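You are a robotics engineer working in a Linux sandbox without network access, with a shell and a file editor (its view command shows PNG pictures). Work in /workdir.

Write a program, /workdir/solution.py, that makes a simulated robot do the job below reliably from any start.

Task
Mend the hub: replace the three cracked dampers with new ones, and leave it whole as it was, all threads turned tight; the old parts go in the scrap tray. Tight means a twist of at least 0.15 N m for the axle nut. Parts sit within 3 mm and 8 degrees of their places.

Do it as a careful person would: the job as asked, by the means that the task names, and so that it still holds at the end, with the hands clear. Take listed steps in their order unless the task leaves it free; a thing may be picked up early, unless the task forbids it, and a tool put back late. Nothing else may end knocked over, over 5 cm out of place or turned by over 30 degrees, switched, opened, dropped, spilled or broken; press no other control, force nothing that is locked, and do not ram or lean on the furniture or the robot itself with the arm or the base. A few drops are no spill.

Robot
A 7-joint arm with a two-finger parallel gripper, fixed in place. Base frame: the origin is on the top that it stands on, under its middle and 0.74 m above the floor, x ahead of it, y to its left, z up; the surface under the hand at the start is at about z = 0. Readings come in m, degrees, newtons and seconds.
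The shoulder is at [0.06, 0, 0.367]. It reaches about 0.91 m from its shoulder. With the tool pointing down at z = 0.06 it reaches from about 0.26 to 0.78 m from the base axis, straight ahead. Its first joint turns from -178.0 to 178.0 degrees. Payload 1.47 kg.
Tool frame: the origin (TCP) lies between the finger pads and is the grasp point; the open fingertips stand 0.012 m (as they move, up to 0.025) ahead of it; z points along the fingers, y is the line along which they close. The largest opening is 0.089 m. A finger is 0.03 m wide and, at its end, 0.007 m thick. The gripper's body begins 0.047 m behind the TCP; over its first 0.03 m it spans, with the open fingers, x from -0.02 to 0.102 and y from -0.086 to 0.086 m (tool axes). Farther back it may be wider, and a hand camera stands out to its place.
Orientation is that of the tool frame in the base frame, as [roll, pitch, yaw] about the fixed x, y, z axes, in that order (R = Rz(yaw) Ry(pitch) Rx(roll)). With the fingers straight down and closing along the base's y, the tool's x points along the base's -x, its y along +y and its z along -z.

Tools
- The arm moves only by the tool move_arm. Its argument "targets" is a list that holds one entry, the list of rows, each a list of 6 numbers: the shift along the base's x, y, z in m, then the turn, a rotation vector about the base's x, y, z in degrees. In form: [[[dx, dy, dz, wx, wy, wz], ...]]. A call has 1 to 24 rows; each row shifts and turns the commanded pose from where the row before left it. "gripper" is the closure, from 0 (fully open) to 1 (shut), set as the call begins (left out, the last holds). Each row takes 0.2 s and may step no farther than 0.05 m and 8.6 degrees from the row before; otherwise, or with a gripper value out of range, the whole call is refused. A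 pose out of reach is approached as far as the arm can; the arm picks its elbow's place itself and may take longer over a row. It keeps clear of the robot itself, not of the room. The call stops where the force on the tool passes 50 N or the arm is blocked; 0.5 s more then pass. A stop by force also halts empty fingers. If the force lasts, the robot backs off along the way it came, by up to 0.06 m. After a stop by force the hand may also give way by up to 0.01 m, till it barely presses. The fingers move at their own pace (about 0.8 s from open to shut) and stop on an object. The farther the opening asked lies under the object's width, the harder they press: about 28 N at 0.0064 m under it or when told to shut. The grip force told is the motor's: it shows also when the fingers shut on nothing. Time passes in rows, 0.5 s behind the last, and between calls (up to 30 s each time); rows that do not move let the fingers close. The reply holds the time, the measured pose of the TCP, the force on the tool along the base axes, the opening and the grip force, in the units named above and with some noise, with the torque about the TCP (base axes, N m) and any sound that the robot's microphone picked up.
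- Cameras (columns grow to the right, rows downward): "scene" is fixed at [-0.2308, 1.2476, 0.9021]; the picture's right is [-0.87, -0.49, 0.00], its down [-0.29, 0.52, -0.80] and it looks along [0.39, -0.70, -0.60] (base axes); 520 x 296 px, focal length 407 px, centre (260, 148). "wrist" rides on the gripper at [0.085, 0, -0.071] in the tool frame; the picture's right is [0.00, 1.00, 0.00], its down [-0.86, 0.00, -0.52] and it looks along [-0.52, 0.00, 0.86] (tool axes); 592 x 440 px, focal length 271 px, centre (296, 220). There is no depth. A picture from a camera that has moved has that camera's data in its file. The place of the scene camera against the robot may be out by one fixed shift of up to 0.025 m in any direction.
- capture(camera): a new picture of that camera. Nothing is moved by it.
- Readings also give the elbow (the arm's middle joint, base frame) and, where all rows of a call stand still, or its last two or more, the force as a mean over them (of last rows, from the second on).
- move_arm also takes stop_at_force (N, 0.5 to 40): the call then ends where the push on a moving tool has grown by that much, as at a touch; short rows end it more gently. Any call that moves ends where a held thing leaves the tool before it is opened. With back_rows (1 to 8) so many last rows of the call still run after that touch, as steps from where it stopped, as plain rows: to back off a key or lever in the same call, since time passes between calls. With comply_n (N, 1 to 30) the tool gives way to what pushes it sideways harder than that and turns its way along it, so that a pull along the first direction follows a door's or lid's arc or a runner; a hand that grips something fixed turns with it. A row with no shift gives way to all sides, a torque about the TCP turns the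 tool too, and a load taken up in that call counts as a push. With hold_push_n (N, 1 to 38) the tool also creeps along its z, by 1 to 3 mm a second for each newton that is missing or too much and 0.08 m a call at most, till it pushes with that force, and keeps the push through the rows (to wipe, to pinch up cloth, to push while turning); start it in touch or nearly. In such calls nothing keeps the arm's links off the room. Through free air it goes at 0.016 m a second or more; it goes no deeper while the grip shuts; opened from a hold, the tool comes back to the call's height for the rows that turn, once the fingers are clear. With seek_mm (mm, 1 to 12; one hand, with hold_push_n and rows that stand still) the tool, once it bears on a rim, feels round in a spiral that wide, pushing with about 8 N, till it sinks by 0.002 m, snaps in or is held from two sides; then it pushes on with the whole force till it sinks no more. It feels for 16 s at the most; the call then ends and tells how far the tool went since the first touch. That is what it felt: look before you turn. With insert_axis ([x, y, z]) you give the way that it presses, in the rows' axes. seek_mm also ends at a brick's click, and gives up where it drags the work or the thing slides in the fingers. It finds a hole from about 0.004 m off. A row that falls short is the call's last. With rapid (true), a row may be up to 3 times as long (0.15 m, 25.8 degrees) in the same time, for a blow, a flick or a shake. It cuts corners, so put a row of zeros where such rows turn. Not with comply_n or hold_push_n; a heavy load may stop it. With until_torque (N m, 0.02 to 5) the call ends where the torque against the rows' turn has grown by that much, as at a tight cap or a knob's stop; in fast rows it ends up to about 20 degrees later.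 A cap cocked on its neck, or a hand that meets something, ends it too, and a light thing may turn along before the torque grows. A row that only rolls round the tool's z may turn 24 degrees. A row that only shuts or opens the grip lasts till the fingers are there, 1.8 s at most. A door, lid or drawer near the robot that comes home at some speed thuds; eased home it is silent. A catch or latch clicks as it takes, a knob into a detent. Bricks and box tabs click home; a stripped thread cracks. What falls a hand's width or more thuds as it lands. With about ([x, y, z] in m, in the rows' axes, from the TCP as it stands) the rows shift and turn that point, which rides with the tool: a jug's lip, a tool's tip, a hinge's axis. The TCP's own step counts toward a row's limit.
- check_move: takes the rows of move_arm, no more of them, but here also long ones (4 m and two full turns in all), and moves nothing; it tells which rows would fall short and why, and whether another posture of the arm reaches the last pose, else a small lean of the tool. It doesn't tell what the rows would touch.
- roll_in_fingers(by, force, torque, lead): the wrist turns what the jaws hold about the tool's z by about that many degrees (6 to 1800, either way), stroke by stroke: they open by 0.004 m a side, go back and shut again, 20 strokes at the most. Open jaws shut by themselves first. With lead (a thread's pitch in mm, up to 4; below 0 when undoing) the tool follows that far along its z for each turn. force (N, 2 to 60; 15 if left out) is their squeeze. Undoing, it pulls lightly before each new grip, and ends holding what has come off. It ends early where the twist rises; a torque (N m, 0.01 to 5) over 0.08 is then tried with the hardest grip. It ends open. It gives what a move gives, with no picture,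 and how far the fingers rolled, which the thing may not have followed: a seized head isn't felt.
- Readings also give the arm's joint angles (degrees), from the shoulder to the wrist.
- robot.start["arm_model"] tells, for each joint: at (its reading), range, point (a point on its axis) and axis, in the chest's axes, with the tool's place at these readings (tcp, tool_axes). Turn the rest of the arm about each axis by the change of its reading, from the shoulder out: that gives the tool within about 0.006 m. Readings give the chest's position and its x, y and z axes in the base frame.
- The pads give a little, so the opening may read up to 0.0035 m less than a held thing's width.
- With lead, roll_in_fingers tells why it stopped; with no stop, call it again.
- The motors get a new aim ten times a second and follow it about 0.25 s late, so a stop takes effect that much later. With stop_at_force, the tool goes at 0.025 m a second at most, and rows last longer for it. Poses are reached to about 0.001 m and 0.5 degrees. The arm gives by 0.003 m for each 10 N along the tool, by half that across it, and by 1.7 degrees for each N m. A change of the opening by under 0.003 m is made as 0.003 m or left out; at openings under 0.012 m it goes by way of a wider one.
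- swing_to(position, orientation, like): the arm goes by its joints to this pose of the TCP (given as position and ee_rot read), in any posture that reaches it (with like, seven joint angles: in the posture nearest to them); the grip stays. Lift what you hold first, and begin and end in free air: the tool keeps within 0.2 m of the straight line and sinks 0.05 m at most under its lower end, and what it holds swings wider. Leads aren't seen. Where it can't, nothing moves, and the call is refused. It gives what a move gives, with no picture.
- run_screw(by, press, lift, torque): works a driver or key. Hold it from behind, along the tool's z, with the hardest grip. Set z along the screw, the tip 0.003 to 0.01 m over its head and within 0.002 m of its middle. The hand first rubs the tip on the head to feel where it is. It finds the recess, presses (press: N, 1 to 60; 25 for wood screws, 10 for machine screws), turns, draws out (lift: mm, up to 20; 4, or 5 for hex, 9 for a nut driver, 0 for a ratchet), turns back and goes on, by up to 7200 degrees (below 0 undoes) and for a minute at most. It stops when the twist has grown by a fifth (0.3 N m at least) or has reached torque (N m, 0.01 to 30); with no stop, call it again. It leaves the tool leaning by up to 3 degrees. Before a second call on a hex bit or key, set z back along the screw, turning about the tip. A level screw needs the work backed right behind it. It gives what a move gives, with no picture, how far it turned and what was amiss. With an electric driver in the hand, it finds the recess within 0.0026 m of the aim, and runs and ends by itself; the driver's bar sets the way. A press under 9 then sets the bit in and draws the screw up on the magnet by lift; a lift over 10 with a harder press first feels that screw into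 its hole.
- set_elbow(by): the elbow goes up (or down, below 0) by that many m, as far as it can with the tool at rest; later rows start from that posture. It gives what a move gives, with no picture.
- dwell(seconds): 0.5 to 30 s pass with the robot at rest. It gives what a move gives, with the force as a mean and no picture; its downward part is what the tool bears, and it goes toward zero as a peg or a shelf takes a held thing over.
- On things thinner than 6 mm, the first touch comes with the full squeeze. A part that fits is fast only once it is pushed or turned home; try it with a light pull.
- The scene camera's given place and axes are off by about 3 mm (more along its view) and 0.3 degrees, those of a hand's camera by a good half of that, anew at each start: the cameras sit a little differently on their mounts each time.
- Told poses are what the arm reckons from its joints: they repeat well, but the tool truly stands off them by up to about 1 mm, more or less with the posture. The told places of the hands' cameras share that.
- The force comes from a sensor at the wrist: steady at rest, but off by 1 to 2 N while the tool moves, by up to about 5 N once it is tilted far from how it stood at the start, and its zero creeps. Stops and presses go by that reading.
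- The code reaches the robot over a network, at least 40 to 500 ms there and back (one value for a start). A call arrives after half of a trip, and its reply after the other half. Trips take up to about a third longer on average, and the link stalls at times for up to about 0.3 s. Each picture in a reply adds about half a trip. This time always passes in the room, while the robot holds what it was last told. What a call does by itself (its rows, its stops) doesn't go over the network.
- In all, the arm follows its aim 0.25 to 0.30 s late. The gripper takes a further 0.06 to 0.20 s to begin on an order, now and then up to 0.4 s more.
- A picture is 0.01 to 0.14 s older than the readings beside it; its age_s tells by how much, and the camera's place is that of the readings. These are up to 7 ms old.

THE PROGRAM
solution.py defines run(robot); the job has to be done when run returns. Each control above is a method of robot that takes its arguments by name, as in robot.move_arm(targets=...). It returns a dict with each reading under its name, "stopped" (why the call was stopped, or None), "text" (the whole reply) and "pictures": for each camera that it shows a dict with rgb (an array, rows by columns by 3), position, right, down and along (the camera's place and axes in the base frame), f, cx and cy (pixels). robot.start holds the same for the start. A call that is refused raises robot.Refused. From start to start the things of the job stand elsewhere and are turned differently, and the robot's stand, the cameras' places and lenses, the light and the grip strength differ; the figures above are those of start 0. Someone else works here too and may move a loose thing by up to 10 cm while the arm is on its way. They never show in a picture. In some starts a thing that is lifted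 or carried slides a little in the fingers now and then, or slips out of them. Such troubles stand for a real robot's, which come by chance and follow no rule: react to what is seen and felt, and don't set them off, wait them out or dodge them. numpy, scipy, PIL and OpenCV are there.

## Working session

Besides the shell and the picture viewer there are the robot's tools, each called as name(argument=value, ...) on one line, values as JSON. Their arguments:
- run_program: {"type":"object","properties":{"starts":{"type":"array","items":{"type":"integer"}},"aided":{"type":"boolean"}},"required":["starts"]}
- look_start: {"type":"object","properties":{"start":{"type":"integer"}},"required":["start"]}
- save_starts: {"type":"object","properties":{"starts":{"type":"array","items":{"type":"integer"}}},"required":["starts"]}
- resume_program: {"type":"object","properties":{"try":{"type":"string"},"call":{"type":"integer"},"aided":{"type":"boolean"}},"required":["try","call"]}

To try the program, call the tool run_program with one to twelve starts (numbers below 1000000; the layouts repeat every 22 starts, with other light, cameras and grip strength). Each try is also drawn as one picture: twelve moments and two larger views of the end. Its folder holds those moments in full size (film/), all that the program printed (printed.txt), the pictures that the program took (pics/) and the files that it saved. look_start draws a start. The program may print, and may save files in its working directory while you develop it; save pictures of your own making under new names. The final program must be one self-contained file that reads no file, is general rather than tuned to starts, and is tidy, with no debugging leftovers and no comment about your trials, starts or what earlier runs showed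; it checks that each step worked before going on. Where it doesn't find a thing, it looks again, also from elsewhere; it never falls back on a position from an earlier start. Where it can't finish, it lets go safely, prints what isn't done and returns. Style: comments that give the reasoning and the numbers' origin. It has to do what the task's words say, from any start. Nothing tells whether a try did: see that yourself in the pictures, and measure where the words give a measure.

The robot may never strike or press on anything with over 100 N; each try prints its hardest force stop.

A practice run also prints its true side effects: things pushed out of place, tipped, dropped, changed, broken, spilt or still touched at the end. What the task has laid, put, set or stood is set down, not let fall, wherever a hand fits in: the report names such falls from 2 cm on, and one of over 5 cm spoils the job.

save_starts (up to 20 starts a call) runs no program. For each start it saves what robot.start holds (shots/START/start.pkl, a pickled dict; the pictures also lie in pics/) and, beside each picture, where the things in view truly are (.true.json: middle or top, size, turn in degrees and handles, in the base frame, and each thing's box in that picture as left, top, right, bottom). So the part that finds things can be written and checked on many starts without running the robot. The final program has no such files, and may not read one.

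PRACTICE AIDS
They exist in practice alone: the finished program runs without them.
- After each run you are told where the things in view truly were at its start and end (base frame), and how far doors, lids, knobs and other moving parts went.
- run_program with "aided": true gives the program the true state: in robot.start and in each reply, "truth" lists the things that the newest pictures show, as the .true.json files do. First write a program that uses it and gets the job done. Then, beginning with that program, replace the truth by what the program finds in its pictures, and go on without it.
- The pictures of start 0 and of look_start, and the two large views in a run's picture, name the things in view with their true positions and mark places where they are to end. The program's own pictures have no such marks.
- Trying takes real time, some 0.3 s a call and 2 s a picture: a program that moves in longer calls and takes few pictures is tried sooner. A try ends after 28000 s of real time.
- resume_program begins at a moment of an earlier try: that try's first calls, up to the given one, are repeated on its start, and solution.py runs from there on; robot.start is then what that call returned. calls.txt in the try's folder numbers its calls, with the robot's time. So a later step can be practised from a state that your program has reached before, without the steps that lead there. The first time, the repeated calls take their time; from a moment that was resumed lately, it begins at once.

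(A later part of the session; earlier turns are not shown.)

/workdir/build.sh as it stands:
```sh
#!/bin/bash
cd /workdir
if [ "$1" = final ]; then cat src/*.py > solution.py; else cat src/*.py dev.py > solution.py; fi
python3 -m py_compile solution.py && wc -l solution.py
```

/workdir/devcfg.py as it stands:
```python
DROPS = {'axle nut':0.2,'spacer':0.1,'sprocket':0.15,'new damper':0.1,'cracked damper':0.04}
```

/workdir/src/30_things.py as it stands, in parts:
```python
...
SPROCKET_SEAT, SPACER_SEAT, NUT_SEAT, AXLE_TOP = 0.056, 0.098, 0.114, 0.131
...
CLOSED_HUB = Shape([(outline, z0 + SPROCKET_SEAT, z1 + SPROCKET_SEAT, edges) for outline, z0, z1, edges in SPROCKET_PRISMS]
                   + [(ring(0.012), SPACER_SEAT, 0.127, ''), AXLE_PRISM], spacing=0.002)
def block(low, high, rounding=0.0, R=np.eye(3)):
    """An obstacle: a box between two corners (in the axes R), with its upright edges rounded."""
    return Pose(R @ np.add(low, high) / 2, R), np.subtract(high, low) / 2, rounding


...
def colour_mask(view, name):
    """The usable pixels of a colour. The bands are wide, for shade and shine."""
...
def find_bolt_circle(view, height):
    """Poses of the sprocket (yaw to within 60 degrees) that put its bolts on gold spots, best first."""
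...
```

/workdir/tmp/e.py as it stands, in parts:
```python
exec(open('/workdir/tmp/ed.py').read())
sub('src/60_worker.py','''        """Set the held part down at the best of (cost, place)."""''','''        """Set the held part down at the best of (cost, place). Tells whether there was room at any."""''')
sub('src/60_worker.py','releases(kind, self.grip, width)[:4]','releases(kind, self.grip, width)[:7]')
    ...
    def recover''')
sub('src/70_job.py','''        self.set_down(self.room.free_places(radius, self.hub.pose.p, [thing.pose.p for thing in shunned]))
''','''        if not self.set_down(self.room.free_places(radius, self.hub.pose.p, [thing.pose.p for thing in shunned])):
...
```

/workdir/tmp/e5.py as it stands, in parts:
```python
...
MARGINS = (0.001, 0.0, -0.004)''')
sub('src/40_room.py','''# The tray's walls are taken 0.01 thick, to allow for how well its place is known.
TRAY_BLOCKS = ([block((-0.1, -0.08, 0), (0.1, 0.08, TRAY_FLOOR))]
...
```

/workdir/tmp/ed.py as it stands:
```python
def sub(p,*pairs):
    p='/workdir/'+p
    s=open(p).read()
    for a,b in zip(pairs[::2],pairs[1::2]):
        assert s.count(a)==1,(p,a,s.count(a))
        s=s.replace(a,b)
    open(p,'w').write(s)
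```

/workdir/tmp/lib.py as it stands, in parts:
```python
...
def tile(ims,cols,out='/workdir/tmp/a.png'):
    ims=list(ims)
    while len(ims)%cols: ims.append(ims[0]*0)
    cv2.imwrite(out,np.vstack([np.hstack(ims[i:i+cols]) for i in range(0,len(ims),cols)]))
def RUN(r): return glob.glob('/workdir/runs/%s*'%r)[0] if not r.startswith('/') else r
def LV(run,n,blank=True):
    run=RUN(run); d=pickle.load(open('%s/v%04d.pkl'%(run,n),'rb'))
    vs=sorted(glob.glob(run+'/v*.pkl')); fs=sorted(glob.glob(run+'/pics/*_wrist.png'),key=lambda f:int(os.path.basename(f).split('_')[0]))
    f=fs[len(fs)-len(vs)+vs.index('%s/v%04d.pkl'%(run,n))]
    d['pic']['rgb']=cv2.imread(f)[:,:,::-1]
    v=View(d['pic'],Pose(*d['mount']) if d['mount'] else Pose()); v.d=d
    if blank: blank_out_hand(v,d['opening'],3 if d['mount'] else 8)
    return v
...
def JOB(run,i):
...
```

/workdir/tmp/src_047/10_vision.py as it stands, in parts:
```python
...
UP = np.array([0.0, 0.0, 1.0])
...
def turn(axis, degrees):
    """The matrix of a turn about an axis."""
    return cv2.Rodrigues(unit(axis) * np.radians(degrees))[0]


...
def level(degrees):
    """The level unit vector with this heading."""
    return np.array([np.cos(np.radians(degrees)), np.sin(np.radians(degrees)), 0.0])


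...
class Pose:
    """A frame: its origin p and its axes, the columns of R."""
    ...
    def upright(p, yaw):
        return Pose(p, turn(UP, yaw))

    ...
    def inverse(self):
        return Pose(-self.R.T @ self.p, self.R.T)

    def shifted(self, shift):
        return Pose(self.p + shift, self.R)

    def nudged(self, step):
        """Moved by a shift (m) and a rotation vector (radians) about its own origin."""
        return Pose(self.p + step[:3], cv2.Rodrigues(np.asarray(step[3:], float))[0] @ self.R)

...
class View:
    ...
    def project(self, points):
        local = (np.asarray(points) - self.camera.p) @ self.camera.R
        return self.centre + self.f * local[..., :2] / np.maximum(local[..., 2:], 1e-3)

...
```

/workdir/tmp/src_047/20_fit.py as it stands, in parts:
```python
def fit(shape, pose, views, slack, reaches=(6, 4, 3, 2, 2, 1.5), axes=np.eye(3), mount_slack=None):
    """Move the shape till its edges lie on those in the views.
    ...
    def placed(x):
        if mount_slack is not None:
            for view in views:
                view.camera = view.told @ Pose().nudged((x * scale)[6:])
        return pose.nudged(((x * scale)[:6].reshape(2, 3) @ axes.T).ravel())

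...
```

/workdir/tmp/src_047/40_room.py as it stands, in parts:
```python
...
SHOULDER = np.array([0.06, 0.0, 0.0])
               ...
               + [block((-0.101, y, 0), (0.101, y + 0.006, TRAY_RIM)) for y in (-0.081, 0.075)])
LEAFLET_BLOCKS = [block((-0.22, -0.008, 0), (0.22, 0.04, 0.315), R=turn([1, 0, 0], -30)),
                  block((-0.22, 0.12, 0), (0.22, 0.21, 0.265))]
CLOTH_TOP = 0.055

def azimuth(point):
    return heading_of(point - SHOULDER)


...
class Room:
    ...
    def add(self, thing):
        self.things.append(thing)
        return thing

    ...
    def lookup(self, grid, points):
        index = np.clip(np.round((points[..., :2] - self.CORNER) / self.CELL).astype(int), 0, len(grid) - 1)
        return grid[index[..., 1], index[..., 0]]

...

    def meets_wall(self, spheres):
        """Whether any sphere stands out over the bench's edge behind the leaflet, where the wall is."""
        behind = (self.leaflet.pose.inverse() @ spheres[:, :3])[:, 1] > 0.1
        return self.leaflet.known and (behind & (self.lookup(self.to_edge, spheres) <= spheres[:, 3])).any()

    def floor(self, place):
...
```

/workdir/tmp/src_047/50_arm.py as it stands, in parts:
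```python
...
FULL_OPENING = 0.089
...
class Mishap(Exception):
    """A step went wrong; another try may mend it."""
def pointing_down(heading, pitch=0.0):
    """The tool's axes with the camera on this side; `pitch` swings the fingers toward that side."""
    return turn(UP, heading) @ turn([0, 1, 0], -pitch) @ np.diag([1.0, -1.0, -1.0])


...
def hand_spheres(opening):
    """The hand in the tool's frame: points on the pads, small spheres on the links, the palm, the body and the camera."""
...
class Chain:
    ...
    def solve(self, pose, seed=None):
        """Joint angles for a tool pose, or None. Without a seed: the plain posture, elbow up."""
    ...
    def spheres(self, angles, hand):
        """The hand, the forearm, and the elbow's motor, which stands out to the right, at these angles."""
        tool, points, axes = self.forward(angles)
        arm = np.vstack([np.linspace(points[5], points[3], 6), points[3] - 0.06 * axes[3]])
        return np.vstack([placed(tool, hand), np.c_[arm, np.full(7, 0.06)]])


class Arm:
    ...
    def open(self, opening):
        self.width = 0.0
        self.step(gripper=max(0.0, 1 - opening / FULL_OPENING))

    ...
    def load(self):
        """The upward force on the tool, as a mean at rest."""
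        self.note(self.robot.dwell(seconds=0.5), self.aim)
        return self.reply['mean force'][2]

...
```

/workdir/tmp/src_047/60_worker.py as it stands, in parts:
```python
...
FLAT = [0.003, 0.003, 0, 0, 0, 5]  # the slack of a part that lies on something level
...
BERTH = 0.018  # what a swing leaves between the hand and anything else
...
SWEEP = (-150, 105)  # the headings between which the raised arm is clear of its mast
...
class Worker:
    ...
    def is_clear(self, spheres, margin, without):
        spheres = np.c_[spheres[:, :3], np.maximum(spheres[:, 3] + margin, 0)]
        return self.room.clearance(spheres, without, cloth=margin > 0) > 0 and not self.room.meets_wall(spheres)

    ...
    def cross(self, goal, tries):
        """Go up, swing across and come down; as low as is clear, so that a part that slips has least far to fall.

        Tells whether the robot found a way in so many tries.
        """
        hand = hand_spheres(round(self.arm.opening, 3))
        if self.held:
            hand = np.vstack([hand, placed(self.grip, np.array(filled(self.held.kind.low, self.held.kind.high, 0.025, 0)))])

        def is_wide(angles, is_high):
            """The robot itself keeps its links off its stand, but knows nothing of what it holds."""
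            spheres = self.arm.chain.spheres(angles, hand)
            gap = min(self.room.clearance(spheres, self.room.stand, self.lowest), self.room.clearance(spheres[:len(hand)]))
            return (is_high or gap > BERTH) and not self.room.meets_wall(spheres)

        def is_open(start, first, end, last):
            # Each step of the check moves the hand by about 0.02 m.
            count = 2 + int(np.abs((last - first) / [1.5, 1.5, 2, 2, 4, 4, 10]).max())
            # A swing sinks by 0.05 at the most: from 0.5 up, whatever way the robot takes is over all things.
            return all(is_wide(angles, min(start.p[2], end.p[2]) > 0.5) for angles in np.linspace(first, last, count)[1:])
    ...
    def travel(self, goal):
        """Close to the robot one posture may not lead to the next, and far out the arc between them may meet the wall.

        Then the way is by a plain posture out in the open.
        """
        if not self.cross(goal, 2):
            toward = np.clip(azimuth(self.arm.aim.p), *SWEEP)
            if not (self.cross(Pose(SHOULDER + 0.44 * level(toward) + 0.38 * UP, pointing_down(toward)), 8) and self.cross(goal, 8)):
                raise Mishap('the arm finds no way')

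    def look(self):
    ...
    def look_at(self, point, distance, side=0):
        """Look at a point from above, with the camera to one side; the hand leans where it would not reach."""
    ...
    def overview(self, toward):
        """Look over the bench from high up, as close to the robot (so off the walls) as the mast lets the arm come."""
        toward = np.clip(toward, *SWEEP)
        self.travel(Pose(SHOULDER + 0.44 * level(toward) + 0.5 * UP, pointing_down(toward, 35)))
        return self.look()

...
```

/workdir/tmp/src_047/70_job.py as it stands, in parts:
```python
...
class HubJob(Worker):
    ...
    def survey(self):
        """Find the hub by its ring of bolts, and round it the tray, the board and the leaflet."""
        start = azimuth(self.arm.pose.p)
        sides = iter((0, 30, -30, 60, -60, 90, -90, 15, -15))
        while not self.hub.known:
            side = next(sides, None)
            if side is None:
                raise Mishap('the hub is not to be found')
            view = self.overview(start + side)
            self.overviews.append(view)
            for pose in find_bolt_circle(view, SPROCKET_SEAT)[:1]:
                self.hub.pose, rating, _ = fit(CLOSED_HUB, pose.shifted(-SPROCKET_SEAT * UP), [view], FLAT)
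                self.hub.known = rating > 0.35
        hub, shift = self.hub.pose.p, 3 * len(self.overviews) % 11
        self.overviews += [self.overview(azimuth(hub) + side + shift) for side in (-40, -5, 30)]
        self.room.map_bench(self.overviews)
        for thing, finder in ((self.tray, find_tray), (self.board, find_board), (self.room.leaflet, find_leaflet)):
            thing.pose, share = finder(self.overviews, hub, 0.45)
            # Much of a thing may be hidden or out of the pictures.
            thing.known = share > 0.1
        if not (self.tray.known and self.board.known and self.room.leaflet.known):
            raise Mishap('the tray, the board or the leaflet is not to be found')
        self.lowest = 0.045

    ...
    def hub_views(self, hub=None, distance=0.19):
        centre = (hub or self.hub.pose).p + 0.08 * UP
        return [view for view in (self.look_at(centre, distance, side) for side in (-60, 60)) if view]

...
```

View /workdir/tmp/a.png

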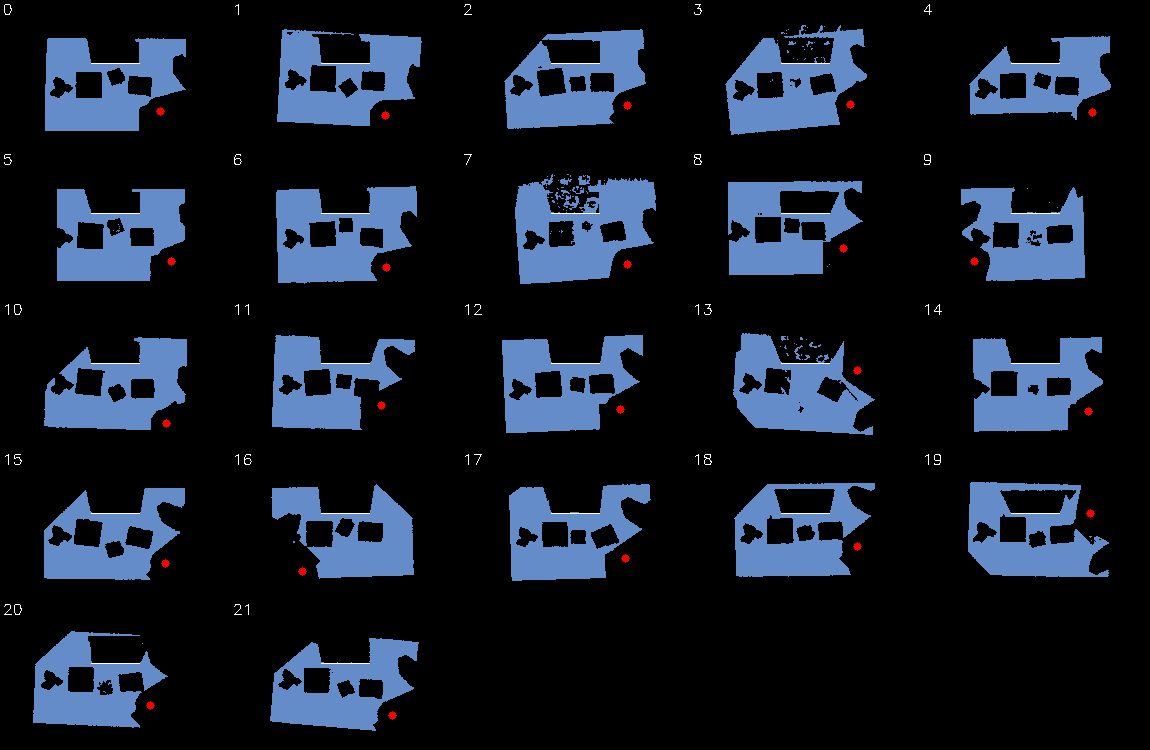

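```bash
cd /workdir && python3 - <<'E'
exec(open('/workdir/tmp/ed.py').read())
sub('src/40_room.py','''    def meets_wall(self, spheres):
        """Whether any sphere stands out over the bench's edge behind the leaflet, where the wall is."""
        behind = (self.leaflet.pose.inverse() @ spheres[:, :3])[:, 1] > 0.1
        return self.leaflet.known and (behind & (self.lookup(self.to_edge, spheres) <= spheres[:, 3])).any()
''','''    def wall_gap(self, spheres):
        """The least gap between these spheres and the wall, which may stand right behind the leaflet's easel."""
        back = (self.leaflet.pose.inverse() @ spheres[:, :3])[:, 1] + spheres[:, 3]
        return EASEL_DEPTH - back.max() if self.leaflet.known else 1.0
''')
sub('src/40_room.py','''LEAFLET_BLOCKS = [block((-0.22, -0.008, 0), (0.22, 0.04, 0.315), R=turn([1, 0, 0], -30)),
                  block((-0.22, 0.12, 0), (0.22, 0.21, 0.265))]
''','''EASEL_DEPTH = 0.21
LEAFLET_BLOCKS = [block((-0.22, -0.008, 0), (0.22, 0.04, 0.315), R=turn([1, 0, 0], -30)),
                  block((-0.22, 0.12, 0), (0.22, EASEL_DEPTH, 0.265))]
''')
sub('src/60_worker.py','''cloth=margin > 0) > 0 and not self.room.meets_wall(spheres)''','''cloth=margin > 0) > 0 and self.room.wall_gap(spheres) > 0''')
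sub('src/60_worker.py','''            return (is_high or gap > BERTH) and not self.room.meets_wall(spheres)
''','''            return (is_high or gap > BERTH) and self.room.wall_gap(spheres) > least_wall_gap
''')
sub('src/60_worker.py','''0.025, 0)))])

        def is_wide''','''0.025, 0)))])
        # The wall's place is a guess on the safe side: an arm that seems to be in it may go on, but no deeper.
        least_wall_gap = min(0, self.room.wall_gap(self.arm.chain.spheres(self.arm.joints, hand)) - 0.005)

        def is_wide''')
sub('src/70_job.py','''            # Much of a thing may be hidden or out of the pictures.
            thing.known = share > 0.1''','''            # Some of a thing may be hidden or out of the pictures.
            thing.known = share > 0.4''')
E
cat tmp/dry0.py; cat tmp/dry.py
```

```text
exec(open('/workdir/tmp/lib.py').read())
for d in sorted(glob.glob('/workdir/shots/*/start.pkl'))[:26:3]:
    st=pickle.load(open(d,'rb')); job=HubJob(Fake(st)); arm=job.arm
    def step(shift=(0,0,0),rotation=(0,0,0),pace=0.04,turn_pace=8,**o):
        new=arm.aim.nudged(np.r_[shift,np.radians(rotation)]); a=arm.chain.solve(new,arm.joints); arm.pose=arm.aim=new; arm.joints=arm.joints if a is None else a; return False
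    def swing(goal,angles,*a): arm.pose=arm.aim=goal; arm.joints=angles; return True
    arm.step,arm.swing=step,swing; job.look=lambda:None
    t=time.time()
    for s in (0,30,-30,-60): job.overview(azimuth(arm.pose.p)+s)
    print(d[-14:],'%.1f'%(time.time()-t),arm.pose.p.round(2))
exec(open('/workdir/tmp/lib.py').read())
import time
RUNS={0:'016_start0',2:'025_start24',4:'033_start48',5:'034_start49',6:'033_start50',7:'033_start51',8:'033_start52',9:'033_start53',10:'033_start54',11:'034_start55',12:'034_start56',13:'034_start57',14:'034_start58',15:'034_start59',16:'027_start38',18:'025_start40',19:'025_start41'}
exec(open('/workdir/tmp/dry_more.py').read()) if os.path.exists('/workdir/tmp/dry_more.py') else None
def dry(layout,seed,pdrop):
    rng=np.random.default_rng(seed); job=JOB(RUNS[layout],5); arm=job.arm; notes=[]; S=dict(w=0,true={},maxh=0,j3=0,grasps=0,head=[])
    def goto(pose,angles=None):
        a=arm.chain.solve(pose,arm.joints if angles is None else angles)
        if a is None:
            lim=arm.chain.limits.copy(); arm.chain.limits=lim+[[-9],[9]]; a=arm.chain.solve(pose,arm.joints); arm.chain.limits=lim
        if a is None: notes.append('IK %s'%pose.p.round(2)); a=arm.joints
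        arm.pose=arm.aim=pose; arm.joints=a; S['j3']=max(S['j3'],abs(a[2]))
    def step(shift=(0,0,0),rotation=(0,0,0),pace=0.04,turn_pace=8,**o):
        if 'gripper' in o:
            arm.opening=(1-o['gripper'])*FULL_OPENING if o['gripper']<1 else S['w']; arm.reply['finger_force']=28*(o['gripper']==1)
            if o['gripper']<1: S['w']=0
        new=arm.aim.nudged(np.r_[shift,np.radians(rotation)]); stopped=False
        if 'stop_at_force' not in o and np.linalg.norm(np.array(shift)[:2])>0.02:
            h=hand_spheres(round(arm.opening,3))
            if job.held: h=np.vstack([h,np.c_[job.grip@job.held.kind.shape.points,np.zeros(len(job.held.kind.shape.points))]])
            g=[job.room.clearance(placed(Pose(p,arm.aim.R),h),cloth=False) for p in np.linspace(arm.aim.p,new.p,20)]
            if min(g)<min(g[0],g[-1],0.002)-0.001: notes.append('LEG %.0f'%(1000*min(g)))
        if job.held and 'stop_at_force' in o:
            p=new@job.grip; mid=p@job.held.kind.middle
            fl=job.home(job.held).p[2]+(0.008 if job.held is job.nut else 0) if span(p.p,job.home(job.held).p)<0.004 else job.room.floor(mid)
            b=job.held.kind.bottom(p)
            if b<fl: new=new.shifted((fl-b)*UP); stopped=True
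        goto(new); return stopped
    def swing(goal,angles,*a):
        if job.held:
            k=job.held.kind; S['maxh']=max(S['maxh'],k.bottom(goal@job.grip),job.held_bottom())
            if rng.random()<pdrop:
                mid=arm.chain.forward(arm.joints+rng.random()*(angles-arm.joints)); part=job.held; at=mid[0]@job.grip@k.middle
                for it in range(200):
                    place=at+rng.normal(0,0.02+it*0.001,3); down=k.rests[rng.integers(len(k.rests))][0] if rng.random()<0.6 else -UP
                    pose=k.laid(turn(UP,rng.uniform(0,360))@swing_between(down,-UP),place,job.room.floor(place)+0.0005)
                    if job.room.gaps(pose@k.shape.corners).min()>0 and job.room.lookup(job.room.to_edge,place)>0.02: break
                S['true'][part]=job.settled(k,pose); S['w']=arm.opening=arm.width=0; goto(mid[0])
                notes.append('DROP %s t%.0f z%.0f'%(k.name,pose.tilt,pose.p[2]*1000)); raise Mishap('slip')
        goto(goal,angles); return True
    arm.step,arm.swing=step,swing
    job.look=lambda: None; job.confirm=lambda p: None; job.locate_tray=lambda: None; job.unscrew=lambda: None
    cg=job.choose_grasp; cr=job.cross
    def cross(g,t):
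        r=cr(g,t)
        if not r: notes.append('NOWAY %s'%g.p.round(2))
        return r
    job.cross=cross
    def choose_grasp(part,side):
        r=cg(part,side); S['next']=r[1]; S['grasps']+=1
        if part.kind is NEW_DAMPER: S['head'].append(int(abs(r[0].yaw)>90))
        return r
    job.choose_grasp=choose_grasp
    op=arm.open
    def open_(o): op(o); S['w']=S.pop('next',0)
    arm.open=open_
    def is_fitted(part,views):
        part.known=part.fitted=part not in S['true'] and span(part.pose.p,job.home(part).p)<0.004
        if part.fitted and part is not job.nut: part.pose=job.home(part)
        return part.fitted
    job.is_fitted=is_fitted
    def find(part,views=()):
        part.pose,part.known,part.fitted=S['true'].pop(part,part.pose),True,False
    job.find=find
    def pockets():
        for p in job.cracked: p.pose,p.known,p.fitted=job.home(p),True,True
    if rng.random()<0.5: job.hub.pose,job.homes[job.sprocket]=job.hub.pose@Pose.upright((0,0,0),60),Pose.upright(SPROCKET_SEAT*UP,-60)
    job.find_pockets=pockets; job.check_scrap=lambda: None
    def screw():
        job.locate_part(job.nut); job.take_for_seating(job.nut); job.seat(job.round_goal(job.nut,STROKE/2),AXLE_TOP,AXLE_TOP-0.006); job.let_go()
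    job.screw_on=screw
    t0=time.time(); res='ok'
    for i,(name,st) in enumerate(job.steps()):
        if i<5: continue
        trouble=None
        for n in range(15):
            try:
                if trouble: job.recover()
                st(); break
            except Mishap as e:
                trouble=e
                if str(e)!='slip' and 'upright' not in str(e): notes.append('%d:%s'%(i,str(e)[:40]))
                if time.time()-t0>150 or (len(notes)>3 and len(set(notes[-4:]))==1 and n>3 and 'get at' not in str(e)): n=99; break
        else: n=99
        if n==99: res='FAIL %d'%i; pickle.dump([(t.pose.p,t.pose.R,t.known) for t in job.room.things],open('/workdir/tmp/dryfail_%d_%d.pkl'%(layout,seed),'wb')); break
    print(layout,seed,res,'%.0fs'%(time.time()-t0),'grasps',S['grasps'],'maxh %.2f j3 %.0f'%(S['maxh'],S['j3']),''.join(map(str,S['head'])),'; '.join(n for i,n in enumerate(notes) if not i or n!=notes[i-1])[:260],flush=True)
    return job
if __name__=='__main__' and len(sys.argv)>1:
    for seed in eval(sys.argv[2]):
        for l in (eval(sys.argv[3]) if len(sys.argv)>3 else RUNS): dry(l,seed*100+l,float(sys.argv[1]))
```

```bash
cd /workdir && cat > tmp/dry1.py <<'E'
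exec(open('/workdir/tmp/lib.py').read())
S=pickle.load(open('tmp/survs.pk','rb')); REF=dict(pickle.load(open('tmp/t2.pk','rb')))
done=set()
for s in sorted(S,key=lambda s:(s%22,-s)):
    if s%22 in done: continue
    done.add(s%22); job=JOB(S[s]['run'],1); arm=job.arm; job.room.leaflet.pose=Pose.upright(*REF[s][2][3:]); G=[]; notes=[]
    H=hand_spheres(0.089)
    def step(shift=(0,0,0),rotation=(0,0,0),pace=0.04,turn_pace=8,**o):
        new=arm.aim.nudged(np.r_[shift,np.radians(rotation)]); a=arm.chain.solve(new,arm.joints); arm.pose=arm.aim=new; arm.joints=arm.joints if a is None else a; return False
    def swing(goal,angles,*a):
        G.append(min(job.room.wall_gap(arm.chain.spheres(q,H)) for q in np.linspace(arm.joints,angles,12))); arm.pose=arm.aim=goal; arm.joints=angles; return True
    arm.step,arm.swing=step,swing; job.look=lambda:1
    cr=job.cross
    def cross(g,t):
        r=cr(g,t)
        if not r: notes.append('NOWAY')
        return r
    job.cross=cross
    c=job.hub.pose.p; g0=job.room.wall_gap(arm.chain.spheres(arm.joints,H))
    try:
        for height, side in ((0.30, 0), (0.17, -90), (0.17, 0), (0.17, 90)): job.travel(Pose(c + height * UP, pointing_down(azimuth(c) + side)))
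        n=len(job.hub_views())+len(job.hub_views(None,0.35)); a=[job.look_at(t.pose.p,0.33,sd) for t in (job.tray,job.board) for sd in (0,90)]
        m=min(G); G.clear()
        for t in (job.tray,job.board,job.hub):
            for sd in (0,-35,35):
                try: job.overview(azimuth(t.pose.p)+sd)
                except Mishap: notes.append('OV%d'%sd)
    except Mishap as e: notes.append(str(e))
    print(s%22,'start %.2f min %.2f ov %.2f'%(g0,m,min(G)),n,a,notes)
E
time python3 tmp/dry1.py
```

```text
0 start 0.50 min 0.18 ov 0.14 4 [1, 1, 1, 1] []
1 start 0.54 min 0.19 ov 0.15 4 [1, 1, 1, 1] []
2 start 0.43 min 0.24 ov 0.09 4 [1, 1, 1, 1] []
3 start 0.42 min 0.22 ov 0.09 4 [1, 1, 1, 1] []
4 start 0.51 min 0.22 ov 0.14 4 [1, 1, 1, 1] []
5 start 0.51 min 0.18 ov 0.14 4 [1, 1, 1, 1] []
6 start 0.53 min 0.17 ov 0.18 4 [1, 1, 1, 1] []
7 start 0.49 min 0.19 ov 0.15 4 [1, 1, 1, 1] []
8 start 0.38 min 0.17 ov 0.05 4 [1, 1, 1, 1] []
9 start 0.21 min 0.20 ov 0.15 4 [1, 1, 1, 1] []
10 start 0.61 min 0.27 ov 0.24 4 [1, 1, 1, 1] []
11 start 0.45 min 0.22 ov 0.09 4 [1, 1, 1, 1] []
12 start 0.48 min 0.23 ov 0.11 4 [1, 1, 1, 1] []
13 start 0.08 min 0.08 ov 0.08 4 [1, 1, 1, 1] ['NOWAY', 'NOWAY', 'OV-35']
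14 start 0.48 min 0.28 ov 0.14 4 [1, 1, 1, 1] []
15 start 0.49 min 0.29 ov 0.15 4 [1, 1, 1, 1] []
16 start 0.26 min 0.19 ov 0.24 4 [1, 1, None, None] []
17 start 0.46 min 0.26 ov 0.11 4 [1, 1, 1, 1] []
18 start 0.34 min 0.24 ov 0.04 4 [1, 1, 1, 1] []
19 start 0.03 min 0.03 ov 0.02 4 [1, 1, 1, 1] ['NOWAY', 'NOWAY', 'OV-35']
20 start 0.43 min 0.22 ov 0.08 4 [1, 1, 1, 1] []
21 start 0.53 min 0.27 ov 0.16 4 [1, 1, 1, 1] []
real	0m15.024s
user	0m14.969s
sys	0m0.052s
```

```bash
cd /workdir && python3 - <<'E'
exec(open('/workdir/tmp/ed.py').read())
sub('src/60_worker.py','''        if not self.cross(goal, 2):
            toward = np.clip(azimuth(self.arm.aim.p), *SWEEP)
            if not (self.cross(Pose(SHOULDER + 0.44 * level(toward) + 0.38 * UP, pointing_down(toward)), 8) and self.cross(goal, 8)):
                raise Mishap('the arm finds no way')
''','''        if not (self.cross(goal, 2) or self.cross(self.aloft(azimuth(self.arm.aim.p), 0.38), 8) and self.cross(goal, 8)):
            raise Mishap('the arm finds no way')

    def aloft(self, toward, height, pitch=0):
        """A pose high up, as near to this heading as the mast and the wall allow, and as close in as the mast does."""
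        headings = sorted(range(*SWEEP), key=lambda heading: abs(heading - toward))
        poses = (Pose(SHOULDER + 0.44 * level(heading) + height * UP, pointing_down(heading, pitch)) for heading in headings)
        return max(poses, key=lambda pose: min(self.room.wall_gap(placed(pose, hand_spheres(FULL_OPENING))), 0.05))
''')
sub('src/60_worker.py','''        """Look over the bench from high up, as close to the robot (so off the walls) as the mast lets the arm come."""
        toward = np.clip(toward, *SWEEP)
        self.travel(Pose(SHOULDER + 0.44 * level(toward) + 0.5 * UP, pointing_down(toward, 35)))
''','''        """Look over the bench from high up."""
        self.travel(self.aloft(toward, 0.5, 35))
''')
E
python3 tmp/dry1.py | awk '{printf "%s ", $0; if (NR%2==0) print ""}' | sed 's/\[1, 1, 1, 1\]//g'; cat tmp/dry_more.py 2>/dev/null; cat tmp/ev.sh; tmp/ev.sh 047_start1024 335 385 | cut -c1-230 | head -40
```

```text
0 start 0.50 min 0.18 ov 0.14 4  [] 1 start 0.54 min 0.19 ov 0.15 4  [] 
2 start 0.43 min 0.24 ov 0.09 4  [] 3 start 0.42 min 0.22 ov 0.09 4  [] 
4 start 0.51 min 0.22 ov 0.14 4  [] 5 start 0.51 min 0.18 ov 0.14 4  [] 
6 start 0.53 min 0.17 ov 0.18 4  [] 7 start 0.49 min 0.19 ov 0.15 4  [] 
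8 start 0.38 min 0.17 ov 0.05 4  [] 9 start 0.21 min 0.20 ov 0.15 4  [] 
10 start 0.61 min 0.27 ov 0.24 4  [] 11 start 0.45 min 0.22 ov 0.09 4  [] 
12 start 0.48 min 0.23 ov 0.11 4  [] 13 start 0.08 min 0.08 ov 0.06 4  [] 
14 start 0.48 min 0.28 ov 0.14 4  [] 15 start 0.49 min 0.29 ov 0.15 4  [] 
16 start 0.26 min 0.19 ov 0.24 4 [1, 1, None, None] [] 17 start 0.46 min 0.26 ov 0.11 4  [] 
18 start 0.34 min 0.24 ov 0.05 4  [] 19 start 0.03 min 0.03 ov 0.02 4  [] 
20 start 0.43 min 0.22 ov 0.08 4  [] 21 start 0.53 min 0.27 ov 0.16 4  [] 
#!/bin/bash
# ev.sh run from to : only events
/workdir/tmp/lg.sh $1 $2 $3 ${4:-150} | grep -E "STEP|MISHAP|DROP|REFUSED|TRUTH|choose_grasp|= \(.*w 0|push_out|set_down|find |let_go|can_seat|= (True|False)$|above goal" | grep -v " choose_grasp"
335 = True (289.2 358.0 56.0 | y-11.8 t0.0) TRUTH d=[-0.8 -1. 0. ] yaw -12.0 tilt 0
335 #### STEP 16 put the spacer back
335 = (-0.0 0.0 27.8 | y0.0 t180.0) w 0.022 open 0.038
340 = (129.9 520.6 0.0 | y78.4 t0.0) TRUTH d=[-0.1 -0.4 0. ] yaw -29.0 tilt 0
345 = (0.16 -0.08 27.90 | [-0.2 -1.6 -0.1]) rate 0.55 TRUTH d=[ 0.1 -0.7 0.1] yaw -29.0 tilt 0
345 can_seat
345 = True
349 = (0.21 -0.14 27.91 | [-0.3 -1.2 -0.1]) rate 0.77 TRUTH d=[-0.4 -0.5 0.8] yaw -50.0 tilt 2
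349 can_seat
349 = True
351 = above goal 0.5
351 let_go
354 = True (289.2 358.0 98.0 | y-11.8 t0.0) TRUTH d=[0.2 0. 0. ] yaw -50.0 tilt 0
354 #### STEP 17 screw the axle nut on tight
354 = (0.0 0.0 29.5 | y-0.0 t180.0) w 0.019 open 0.035
358 = (130.0 355.7 0.0 | y78.9 t0.0) TRUTH d=[-0. -0.3 -0.5] yaw 19.0 tilt 0
361 MISHAP the jaws missed the axle nut
368 find axle nut
375 = rating 0.67 (181.3 379.2 0.0 | y6.1 t0.0) TRUTH d=[ 0.3 -0.8 -0.5] yaw 6.0 tilt 0
375 = (181.3 379.2 0.0 | y6.1 t0.0) TRUTH d=[ 0.3 -0.8 -0.5] yaw 6.0 tilt 0
375 = (0.0 0.0 29.5 | y180.0 t180.0) w 0.019 open 0.035
380 = (181.2 379.3 0.0 | y6.2 t0.0) TRUTH d=[ 0.2 -0.7 -0.5] yaw 6.0 tilt 0
385 = (-0.63 -0.12 29.49 | [-0. -0.7 0.3]) rate 0.78 TRUTH d=[ 0.6 -0.9 -0.4] yaw 6.0 tilt 0
385 can_seat
385 = True
```

```bash
cd /workdir && echo "" > devcfg.py && ./build.sh && python3 -c "import solution"
```

```text
2101 solution.py
```

run_program(starts=[1031,2011,2015,2018,2005,2009,2012,2003,2004,2008,2010,2013], aided=true)

```text
start 1031: the program ran to its end; ended at 819 s after 452 calls; force stops 0; side effects: none; picture: runs/048_start1031/film.png
truly, at the start (base frame, m): rear hub middle [0.22, 0.49, 0.066], turned -120.0 degrees; rear sprocket middle [0.22, 0.49, 0.077], turned -30.0 degrees; spacer collar middle [0.22, 0.49, 0.106], turned -120.0 degrees; new damper middle [0.427, 0.59, 0.021], turned 10.0 degrees; new damper middle [0.573, 0.562, 0.019], turned 6.0 degrees; new damper middle [0.475, 0.544, 0.021], turned 108.0 degrees; axle nut middle [0.22, 0.49, 0.12], turned -120.0 degrees; hub scrap top [0.11, 0.307, 0.004], turned -130.0 degrees; scrap tray middle [0.11, 0.307, 0.018], turned -130.0 degrees
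truly, at the end (base frame, m): rear hub middle [0.22, 0.49, 0.066], turned -120.0 degrees; rear sprocket middle [0.22, 0.49, 0.077], turned -30.0 degrees; axle nut middle [0.22, 0.49, 0.12], turned 106.0 degrees; cracked damper middle [0.149, 0.354, 0.016], turned -104.0 degrees; cracked damper middle [0.072, 0.263, 0.016], turned 86.0 degrees; cracked damper middle [0.145, 0.317, 0.016], turned -106.0 degrees; hub scrap top [0.111, 0.307, 0.004], turned -130.0 degrees; scrap tray middle [0.111, 0.307, 0.018], turned -130.0 degrees; leaflet middle [0.466, 0.279, 0.133], turned -133.0 degrees
MENDED
250s #129 lift: the part slipped; 612s #341 seat: the part slipped

start 2011: the program ran to its end; ended at 740 s after 362 calls; force stops 0; side effects: none; picture: runs/048_start2011/film.png
truly, at the start (base frame, m): rear hub middle [0.252, -0.525, 0.066], turned -110.0 degrees; rear sprocket middle [0.252, -0.525, 0.077], turned -20.0 degrees; new damper middle [0.312, -0.219, 0.021], turned -68.0 degrees; new damper middle [0.272, -0.28, 0.021], turned 85.0 degrees; new damper middle [0.197, -0.38, 0.021], turned -46.0 degrees; axle nut middle [0.252, -0.525, 0.12], turned -110.0 degrees; hub scrap top [0.278, -0.733, 0.004], turned -87.0 degrees; parts board middle [0.285, -0.278, 0.005], turned -94.0 degrees; leaflet middle [0.562, -0.542, 0.133], turned -91.0 degrees; duster middle [0.259, -0.043, 0.019], its own corners [[0.184, 0.015, 0.029], [0.237, -0.038, 0.001], [0.217, -0.101, 0.001], [0.331, 0.031, 0.001]], 28% lying open
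truly, at the end (base frame, m): rear hub middle [0.252, -0.525, 0.066], turned -110.0 degrees; rear sprocket middle [0.253, -0.525, 0.077], turned -20.0 degrees; spacer collar middle [0.252, -0.526, 0.106], turned -115.0 degrees; axle nut middle [0.252, -0.525, 0.12], turned 84.0 degrees; cracked damper middle [0.276, -0.675, 0.016], turned -87.0 degrees; cracked damper middle [0.277, -0.722, 0.016], turned 107.0 degrees; cracked damper middle [0.263, -0.803, 0.016], turned -76.0 degrees; hub scrap top [0.278, -0.733, 0.004], turned -87.0 degrees; scrap tray middle [0.278, -0.733, 0.018], turned -87.0 degrees; leaflet middle [0.562, -0.542, 0.133], turned -91.0 degrees
MENDED

start 2015: the program ran to its end; ended at 786 s after 412 calls; force stops 0; side effects: none; picture: runs/048_start2015/film.png
truly, at the start (base frame, m): rear hub middle [0.136, 0.567, 0.066], turned -112.0 degrees; rear sprocket middle [0.136, 0.567, 0.077], turned -22.0 degrees; spacer collar middle [0.136, 0.567, 0.106], turned -112.0 degrees; new damper middle [0.457, 0.469, 0.021], turned 92.0 degrees; new damper middle [0.387, 0.502, 0.021], turned 78.0 degrees; new damper middle [0.343, 0.594, 0.021], turned -89.0 degrees; axle nut middle [0.136, 0.567, 0.12], turned -112.0 degrees; hub scrap top [0.087, 0.286, 0.004], turned -159.0 degrees; scrap tray middle [0.087, 0.286, 0.018], turned -159.0 degrees
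truly, at the end (base frame, m): rear hub middle [0.136, 0.566, 0.066], turned -112.0 degrees; rear sprocket middle [0.137, 0.566, 0.077], turned -22.0 degrees; spacer collar middle [0.137, 0.566, 0.106], turned -115.0 degrees; axle nut middle [0.136, 0.566, 0.12], turned 118.0 degrees; cracked damper middle [0.145, 0.309, 0.016], turned -121.0 degrees; cracked damper middle [0.046, 0.273, 0.016], turned 93.0 degrees; cracked damper middle [0.032, 0.309, 0.016], turned -86.0 degrees; hub scrap top [0.087, 0.286, 0.004], turned -159.0 degrees; scrap tray middle [0.087, 0.286, 0.018], turned -159.0 degrees; leaflet middle [0.471, 0.236, 0.133], turned -131.0 degrees
MENDED
566s #303 lift: the part slipped

start 2018: the program ran to its end; ended at 697 s after 400 calls; force stops 0; side effects: none; picture: runs/048_start2018/film.png
truly, at the start (base frame, m): rear hub middle [0.072, 0.534, 0.066], turned 16.0 degrees; rear sprocket middle [0.072, 0.534, 0.077], turned 106.0 degrees; spacer collar middle [0.072, 0.534, 0.106], turned 16.0 degrees; new damper middle [-0.077, 0.307, 0.021], turned 91.0 degrees; new damper middle [-0.003, 0.353, 0.021], turned -82.0 degrees; new damper middle [-0.029, 0.433, 0.021], turned -132.0 degrees; axle nut middle [0.072, 0.534, 0.12], turned 16.0 degrees; hub scrap top [0.255, 0.653, 0.004], turned 39.0 degrees; parts board middle [-0.053, 0.346, 0.005], turned 43.0 degrees
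truly, at the end (base frame, m): rear hub middle [0.072, 0.534, 0.066], turned 16.0 degrees; rear sprocket middle [0.072, 0.534, 0.077], turned 106.0 degrees; spacer collar middle [0.072, 0.534, 0.106], turned 10.0 degrees; axle nut middle [0.072, 0.534, 0.12], turned -117.0 degrees; cracked damper middle [0.292, 0.658, 0.016], turned 71.0 degrees; cracked damper middle [0.246, 0.645, 0.016], turned -136.0 degrees; cracked damper middle [0.209, 0.618, 0.016], turned -134.0 degrees; hub scrap top [0.255, 0.654, 0.004], turned 39.0 degrees; scrap tray middle [0.255, 0.654, 0.018], turned 39.0 degrees; leaflet middle [-0.074, 0.701, 0.133], turned 43.0 degrees
MENDED

start 2005: the program ran to its end; ended at 751 s after 386 calls; force stops 0; side effects: none; picture: runs/048_start2005/film.png
truly, at the start (base frame, m): rear hub middle [0.208, -0.49, 0.066], turned 140.0 degrees; rear sprocket middle [0.208, -0.49, 0.077], turned -130.0 degrees; spacer collar middle [0.208, -0.49, 0.106], turned 140.0 degrees; new damper middle [0.358, -0.522, 0.021], turned -101.0 degrees; new damper middle [0.414, -0.623, 0.021], turned 139.0 degrees; new damper middle [0.317, -0.653, 0.021], turned 53.0 degrees; axle nut middle [0.208, -0.49, 0.12], turned 140.0 degrees; hub scrap top [0.081, -0.302, 0.004], turned 142.0 degrees
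truly, at the end (base frame, m): rear hub middle [0.208, -0.49, 0.066], turned 140.0 degrees; rear sprocket middle [0.209, -0.491, 0.077], turned -130.0 degrees; spacer collar middle [0.208, -0.49, 0.106], turned 136.0 degrees; axle nut middle [0.208, -0.49, 0.12], turned 22.0 degrees; cracked damper middle [0.107, -0.297, 0.016], turned -82.0 degrees; cracked damper middle [0.13, -0.34, 0.016], turned -49.0 degrees; cracked damper middle [0.046, -0.275, 0.016], turned 88.0 degrees; hub scrap top [0.081, -0.302, 0.004], turned 142.0 degrees; scrap tray middle [0.081, -0.302, 0.018], turned 142.0 degrees; leaflet middle [-0.038, -0.587, 0.133], turned 130.0 degrees
MENDED
478s #257 seat: the part slipped

start 2009: the program ran to its end; ended at 725 s after 384 calls; force stops 0; side effects: none; picture: runs/048_start2009/film.png
truly, at the start (base frame, m): rear hub middle [0.396, -0.342, 0.066], turned 174.0 degrees; rear sprocket middle [0.396, -0.342, 0.077], turned -96.0 degrees; new damper middle [0.516, -0.232, 0.021], turned -51.0 degrees; new damper middle [0.599, -0.321, 0.021], turned -19.0 degrees; new damper middle [0.699, -0.322, 0.021], turned 103.0 degrees; axle nut middle [0.396, -0.342, 0.12], turned 174.0 degrees; hub scrap top [0.165, -0.292, 0.004], turned -173.0 degrees; parts board middle [0.609, -0.304, 0.005], turned 179.0 degrees; leaflet middle [0.47, -0.567, 0.133], turned 176.0 degrees; scrap tray middle [0.165, -0.292, 0.018], turned -173.0 degrees
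truly, at the end (base frame, m): rear hub middle [0.396, -0.342, 0.066], turned 174.0 degrees; rear sprocket middle [0.397, -0.342, 0.077], turned -97.0 degrees; axle nut middle [0.396, -0.342, 0.12], turned 49.0 degrees; cracked damper middle [0.126, -0.338, 0.016], turned -79.0 degrees; cracked damper middle [0.122, -0.299, 0.016], turned -78.0 degrees; cracked damper middle [0.226, -0.286, 0.016], turned 150.0 degrees; hub scrap top [0.165, -0.292, 0.004], turned -173.0 degrees; scrap tray middle [0.165, -0.292, 0.018], turned -173.0 degrees; leaflet middle [0.47, -0.567, 0.133], turned 176.0 degrees
MENDED
436s #235 pinch: the jaws missed the new damper

start 2012: the program ran to its end; ended at 775 s after 401 calls; force stops 0; side effects: none; picture: runs/048_start2012/film.png
truly, at the start (base frame, m): rear hub middle [0.191, -0.486, 0.066], turned 165.0 degrees; rear sprocket middle [0.191, -0.486, 0.077], turned -105.0 degrees; spacer collar middle [0.191, -0.486, 0.106], turned 165.0 degrees; new damper middle [0.313, -0.635, 0.021], turned 115.0 degrees; new damper middle [0.343, -0.756, 0.021], turned 159.0 degrees; new damper middle [0.151, -0.687, 0.018], turned 76.0 degrees; axle nut middle [0.191, -0.486, 0.12], turned 165.0 degrees; hub scrap top [0.002, -0.36, 0.004], turned 137.0 degrees; scrap tray middle [0.002, -0.36, 0.018], turned 137.0 degrees
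truly, at the end (base frame, m): rear hub middle [0.191, -0.486, 0.066], turned 165.0 degrees; rear sprocket middle [0.191, -0.486, 0.077], turned -105.0 degrees; spacer collar middle [0.191, -0.486, 0.106], turned 163.0 degrees; axle nut middle [0.191, -0.486, 0.12], turned 21.0 degrees; cracked damper middle [0.037, -0.367, 0.016], turned -79.0 degrees; cracked damper middle [-0.043, -0.321, 0.016], turned -77.0 degrees; cracked damper middle [0.047, -0.401, 0.016], turned 103.0 degrees; hub scrap top [0.002, -0.36, 0.004], turned 137.0 degrees; scrap tray middle [0.002, -0.36, 0.018], turned 137.0 degrees; leaflet middle [-0.04, -0.749, 0.133], turned 137.0 degrees
MENDED
484s #257 confirm: the new damper is not where it was

start 2003: the program ran to its end; ended at 672 s after 385 calls; force stops 0; side effects: none; picture: runs/048_start2003/film.png
truly, at the start (base frame, m): rear hub middle [0.394, -0.223, 0.066], turned 130.0 degrees; rear sprocket middle [0.394, -0.223, 0.077], turned -140.0 degrees; new damper middle [0.636, -0.254, 0.021], turned 23.0 degrees; new damper middle [0.571, -0.238, 0.021], turned -35.0 degrees; new damper middle [0.696, -0.385, 0.021], turned -131.0 degrees; axle nut middle [0.394, -0.223, 0.12], turned 130.0 degrees; hub scrap top [0.183, -0.293, 0.004], turned -179.0 degrees; scrap tray middle [0.183, -0.293, 0.018], turned -179.0 degrees; leaflet middle [0.434, -0.526, 0.133], turned -177.0 degrees
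truly, at the end (base frame, m): rear hub middle [0.394, -0.223, 0.066], turned 130.0 degrees; rear sprocket middle [0.394, -0.223, 0.077], turned -140.0 degrees; spacer collar middle [0.393, -0.223, 0.106], turned 132.0 degrees; axle nut middle [0.394, -0.223, 0.12], turned 1.0 degrees; cracked damper middle [0.212, -0.273, 0.016], turned 149.0 degrees; cracked damper middle [0.125, -0.295, 0.016], turned -33.0 degrees; cracked damper middle [0.243, -0.293, 0.016], turned 152.0 degrees; hub scrap top [0.183, -0.293, 0.004], turned -179.0 degrees; scrap tray middle [0.183, -0.293, 0.018], turned -179.0 degrees; leaflet middle [0.434, -0.526, 0.133], turned -177.0 degrees
MENDED

start 2004: the program ran to its end; ended at 692 s after 409 calls; force stops 0; side effects: none; picture: runs/048_start2004/film.png
truly, at the start (base frame, m): rear hub middle [0.508, 0.149, 0.066], turned -133.0 degrees; rear sprocket middle [0.508, 0.149, 0.077], turned -43.0 degrees; spacer collar middle [0.508, 0.149, 0.106], turned -133.0 degrees; new damper middle [0.651, 0.229, 0.021], turned -66.0 degrees; new damper middle [0.701, 0.184, 0.021], turned -57.0 degrees; new damper middle [0.844, 0.262, 0.014], turned -141.0 degrees; axle nut middle [0.508, 0.149, 0.12], turned -133.0 degrees; hub scrap top [0.361, 0.001, 0.004], turned -137.0 degrees; scrap tray middle [0.361, 0.001, 0.018], turned -137.0 degrees
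truly, at the end (base frame, m): rear hub middle [0.508, 0.149, 0.066], turned -133.0 degrees; rear sprocket middle [0.508, 0.149, 0.077], turned -43.0 degrees; axle nut middle [0.508, 0.149, 0.12], turned 53.0 degrees; cracked damper middle [0.371, 0.034, 0.016], turned 6.0 degrees; cracked damper middle [0.316, -0.04, 0.016], turned 6.0 degrees; cracked damper middle [0.407, 0.04, 0.016], turned -173.0 degrees; hub scrap top [0.361, 0.001, 0.004], turned -137.0 degrees; scrap tray middle [0.361, 0.001, 0.018], turned -137.0 degrees; leaflet middle [0.704, -0.038, 0.133], turned -138.0 degrees
MENDED
#261 REF

start 2008: the program ran to its end; ended at 694 s after 373 calls; force stops 0; side effects: none; picture: runs/048_start2008/film.png
truly, at the start (base frame, m): rear hub middle [0.398, -0.376, 0.066], turned 180.0 degrees; rear sprocket middle [0.398, -0.376, 0.077], turned -90.0 degrees; new damper middle [0.57, -0.248, 0.021], turned -18.0 degrees; new damper middle [0.641, -0.26, 0.021], turned 26.0 degrees; new damper middle [0.499, -0.287, 0.021], turned 2.0 degrees; axle nut middle [0.398, -0.376, 0.12], turned 180.0 degrees; hub scrap top [0.183, -0.265, 0.004], turned 176.0 degrees
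truly, at the end (base frame, m): rear hub middle [0.398, -0.376, 0.066], turned 180.0 degrees; rear sprocket middle [0.398, -0.376, 0.077], turned -90.0 degrees; axle nut middle [0.398, -0.376, 0.12], turned 46.0 degrees; cracked damper middle [0.217, -0.229, 0.016], turned -56.0 degrees; cracked damper middle [0.243, -0.27, 0.016], turned -11.0 degrees; cracked damper middle [0.138, -0.264, 0.016], turned 106.0 degrees; hub scrap top [0.183, -0.265, 0.004], turned 176.0 degrees; scrap tray middle [0.183, -0.265, 0.018], turned 176.0 degrees; leaflet middle [0.396, -0.572, 0.133], turned 179.0 degrees
MENDED

start 2010: the program ran to its end; ended at 94 s after 55 calls; force stops 0; side effects: none; picture: runs/048_start2010/film.png
truly, at the start (base frame, m): rear hub middle [0.266, 0.447, 0.066], turned -95.0 degrees; rear sprocket middle [0.266, 0.447, 0.077], turned -5.0 degrees; spacer collar middle [0.266, 0.447, 0.106], turned -95.0 degrees; new damper middle [0.368, 0.718, 0.014], turned 112.0 degrees; new damper middle [0.213, 0.721, 0.021], turned -83.0 degrees; new damper middle [0.264, 0.655, 0.021], turned -33.0 degrees; axle nut middle [0.266, 0.447, 0.12], turned -95.0 degrees; hub scrap top [0.218, 0.26, 0.004], turned -89.0 degrees; leaflet middle [0.465, 0.325, 0.133], turned -91.0 degrees; scrap tray middle [0.218, 0.26, 0.018], turned -89.0 degrees
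truly, at the end (base frame, m): rear hub middle [0.266, 0.447, 0.066], turned -95.0 degrees; rear sprocket middle [0.266, 0.447, 0.077], turned -5.0 degrees; new damper middle [0.368, 0.718, 0.014], turned 112.0 degrees; new damper middle [0.213, 0.721, 0.021], turned -83.0 degrees; new damper middle [0.264, 0.655, 0.021], turned -33.0 degrees; axle nut middle [0.266, 0.447, 0.12], turned -95.0 degrees; hub scrap top [0.218, 0.26, 0.004], turned -89.0 degrees
Traceback (most recent call last):
  File "solution.py", line 2022, in g
    r = f(self, *a, **k)
  File "solution.py", line 1580, in survey
    raise Mishap('the hub is not to be found')
<run_path>.Mishap: the hub is not to be found

During handling of the above exception, another exception occurred:

Traceback (most recent call last):
  File "solution.py", line 2093, in run
    trouble = job.persist(step)
  File "solution.py", line 1913, in persist
    step()
    ~~~~^^
  File "solution.py", line 2028, in g
    if sum('not to be found' in n for n in D['notes']) > 2: raise RuntimeError('lost for good')
                                                            ^^^^^^^^^^^^^^^^^^^^^^^^^^^^^^^^^^^
RuntimeError: lost for good

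33s #19 survey: the hub is not to be found

start 2013: the program ran to its end; ended at 657 s after 379 calls; force stops 0; side effects: none; picture: runs/048_start2013/film.png
truly, at the start (base frame, m): rear hub middle [0.26, 0.339, 0.066], turned -95.0 degrees; rear sprocket middle [0.26, 0.339, 0.077], turned -5.0 degrees; spacer collar middle [0.26, 0.339, 0.106], turned -95.0 degrees; new damper middle [0.243, 0.556, 0.021], turned 117.0 degrees; new damper middle [0.23, 0.627, 0.021], turned 53.0 degrees; new damper middle [0.296, 0.486, 0.021], turned -177.0 degrees; axle nut middle [0.26, 0.339, 0.12], turned -95.0 degrees; hub scrap top [0.209, 0.144, 0.004], turned -93.0 degrees; leaflet middle [0.513, 0.331, 0.133], turned -88.0 degrees; parts board middle [0.243, 0.566, 0.005], turned -83.0 degrees
truly, at the end (base frame, m): rear hub middle [0.26, 0.339, 0.066], turned -95.0 degrees; rear sprocket middle [0.259, 0.339, 0.077], turned -5.0 degrees; spacer collar middle [0.26, 0.339, 0.106], turned -90.0 degrees; axle nut middle [0.26, 0.339, 0.12], turned 93.0 degrees; cracked damper middle [0.233, 0.204, 0.016], turned 80.0 degrees; cracked damper middle [0.23, 0.099, 0.016], turned 27.0 degrees; cracked damper middle [0.189, 0.174, 0.016], turned -172.0 degrees; hub scrap top [0.209, 0.144, 0.004], turned -93.0 degrees; scrap tray middle [0.209, 0.144, 0.018], turned -93.0 degrees; leaflet middle [0.513, 0.331, 0.133], turned -88.0 degrees
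MENDED
```

```bash
cd /workdir && cat > tmp/t5.py <<'E'
exec(open('/workdir/tmp/lib.py').read())
run=RUN('048_start2010'); ns=sorted(int(os.path.basename(f)[1:5]) for f in glob.glob(run+'/v*.pkl'))
hub=Pose.upright([0.266,0.447,0],-5); ims=[]
for n in ns[:9]:
    v=LV(run,n); c=find_bolt_circle(v,SPROCKET_SEAT); r=[fit(CLOSED_HUB,p.shifted(-SPROCKET_SEAT*UP),[v],FLAT) for p in c[:1]]
    px=v.project(hub.p+0.08*UP).astype(int)
    print(n,px,len(c),[(x[0].p.round(3),round(x[1],2)) for x in r],'true fit %.2f'%fit(CLOSED_HUB,hub,[v],FLAT)[1], v.rgb.mean((0,1)).round())
    if len(ims)<3:
        a=v.rgb[:,:,::-1].copy(); b=np.clip(v.plain[:,:,::-1],0,255).astype('u1'); b[colour_mask(v,'warm')]=(255,0,255)
        cr=lambda im: cv2.resize(cv2.getRectSubPix(im,(130,110),tuple(map(float,px))),None,fx=3,fy=3,interpolation=cv2.INTER_NEAREST)
        ims.append(np.hstack([cv2.resize(a,(444,330)),cr(a),cr(b)]))
tile(ims,1)
E
python3 tmp/t5.py
```

```text
3 [166 259] 0 [] true fit 0.63 [174. 136. 114.]
5 [294 225] 0 [] true fit 0.69 [166. 132. 112.]
7 [ 69 356] 0 [] true fit 0.60 [196. 148. 120.]
9 [422 258] 0 [] true fit 0.70 [155. 123. 105.]
11 [ 27 496] 0 [] true fit 0.00 [189. 135. 104.]
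13 [455 282] 0 [] true fit 0.74 [148. 116.  98.]
15 [ 51 648] 0 [] true fit 0.00 [187. 128.  94.]
17 [229 234] 0 [] true fit 0.67 [171. 135. 114.]
19 [112 301] 0 [] true fit 0.67 [167. 126. 104.]
```

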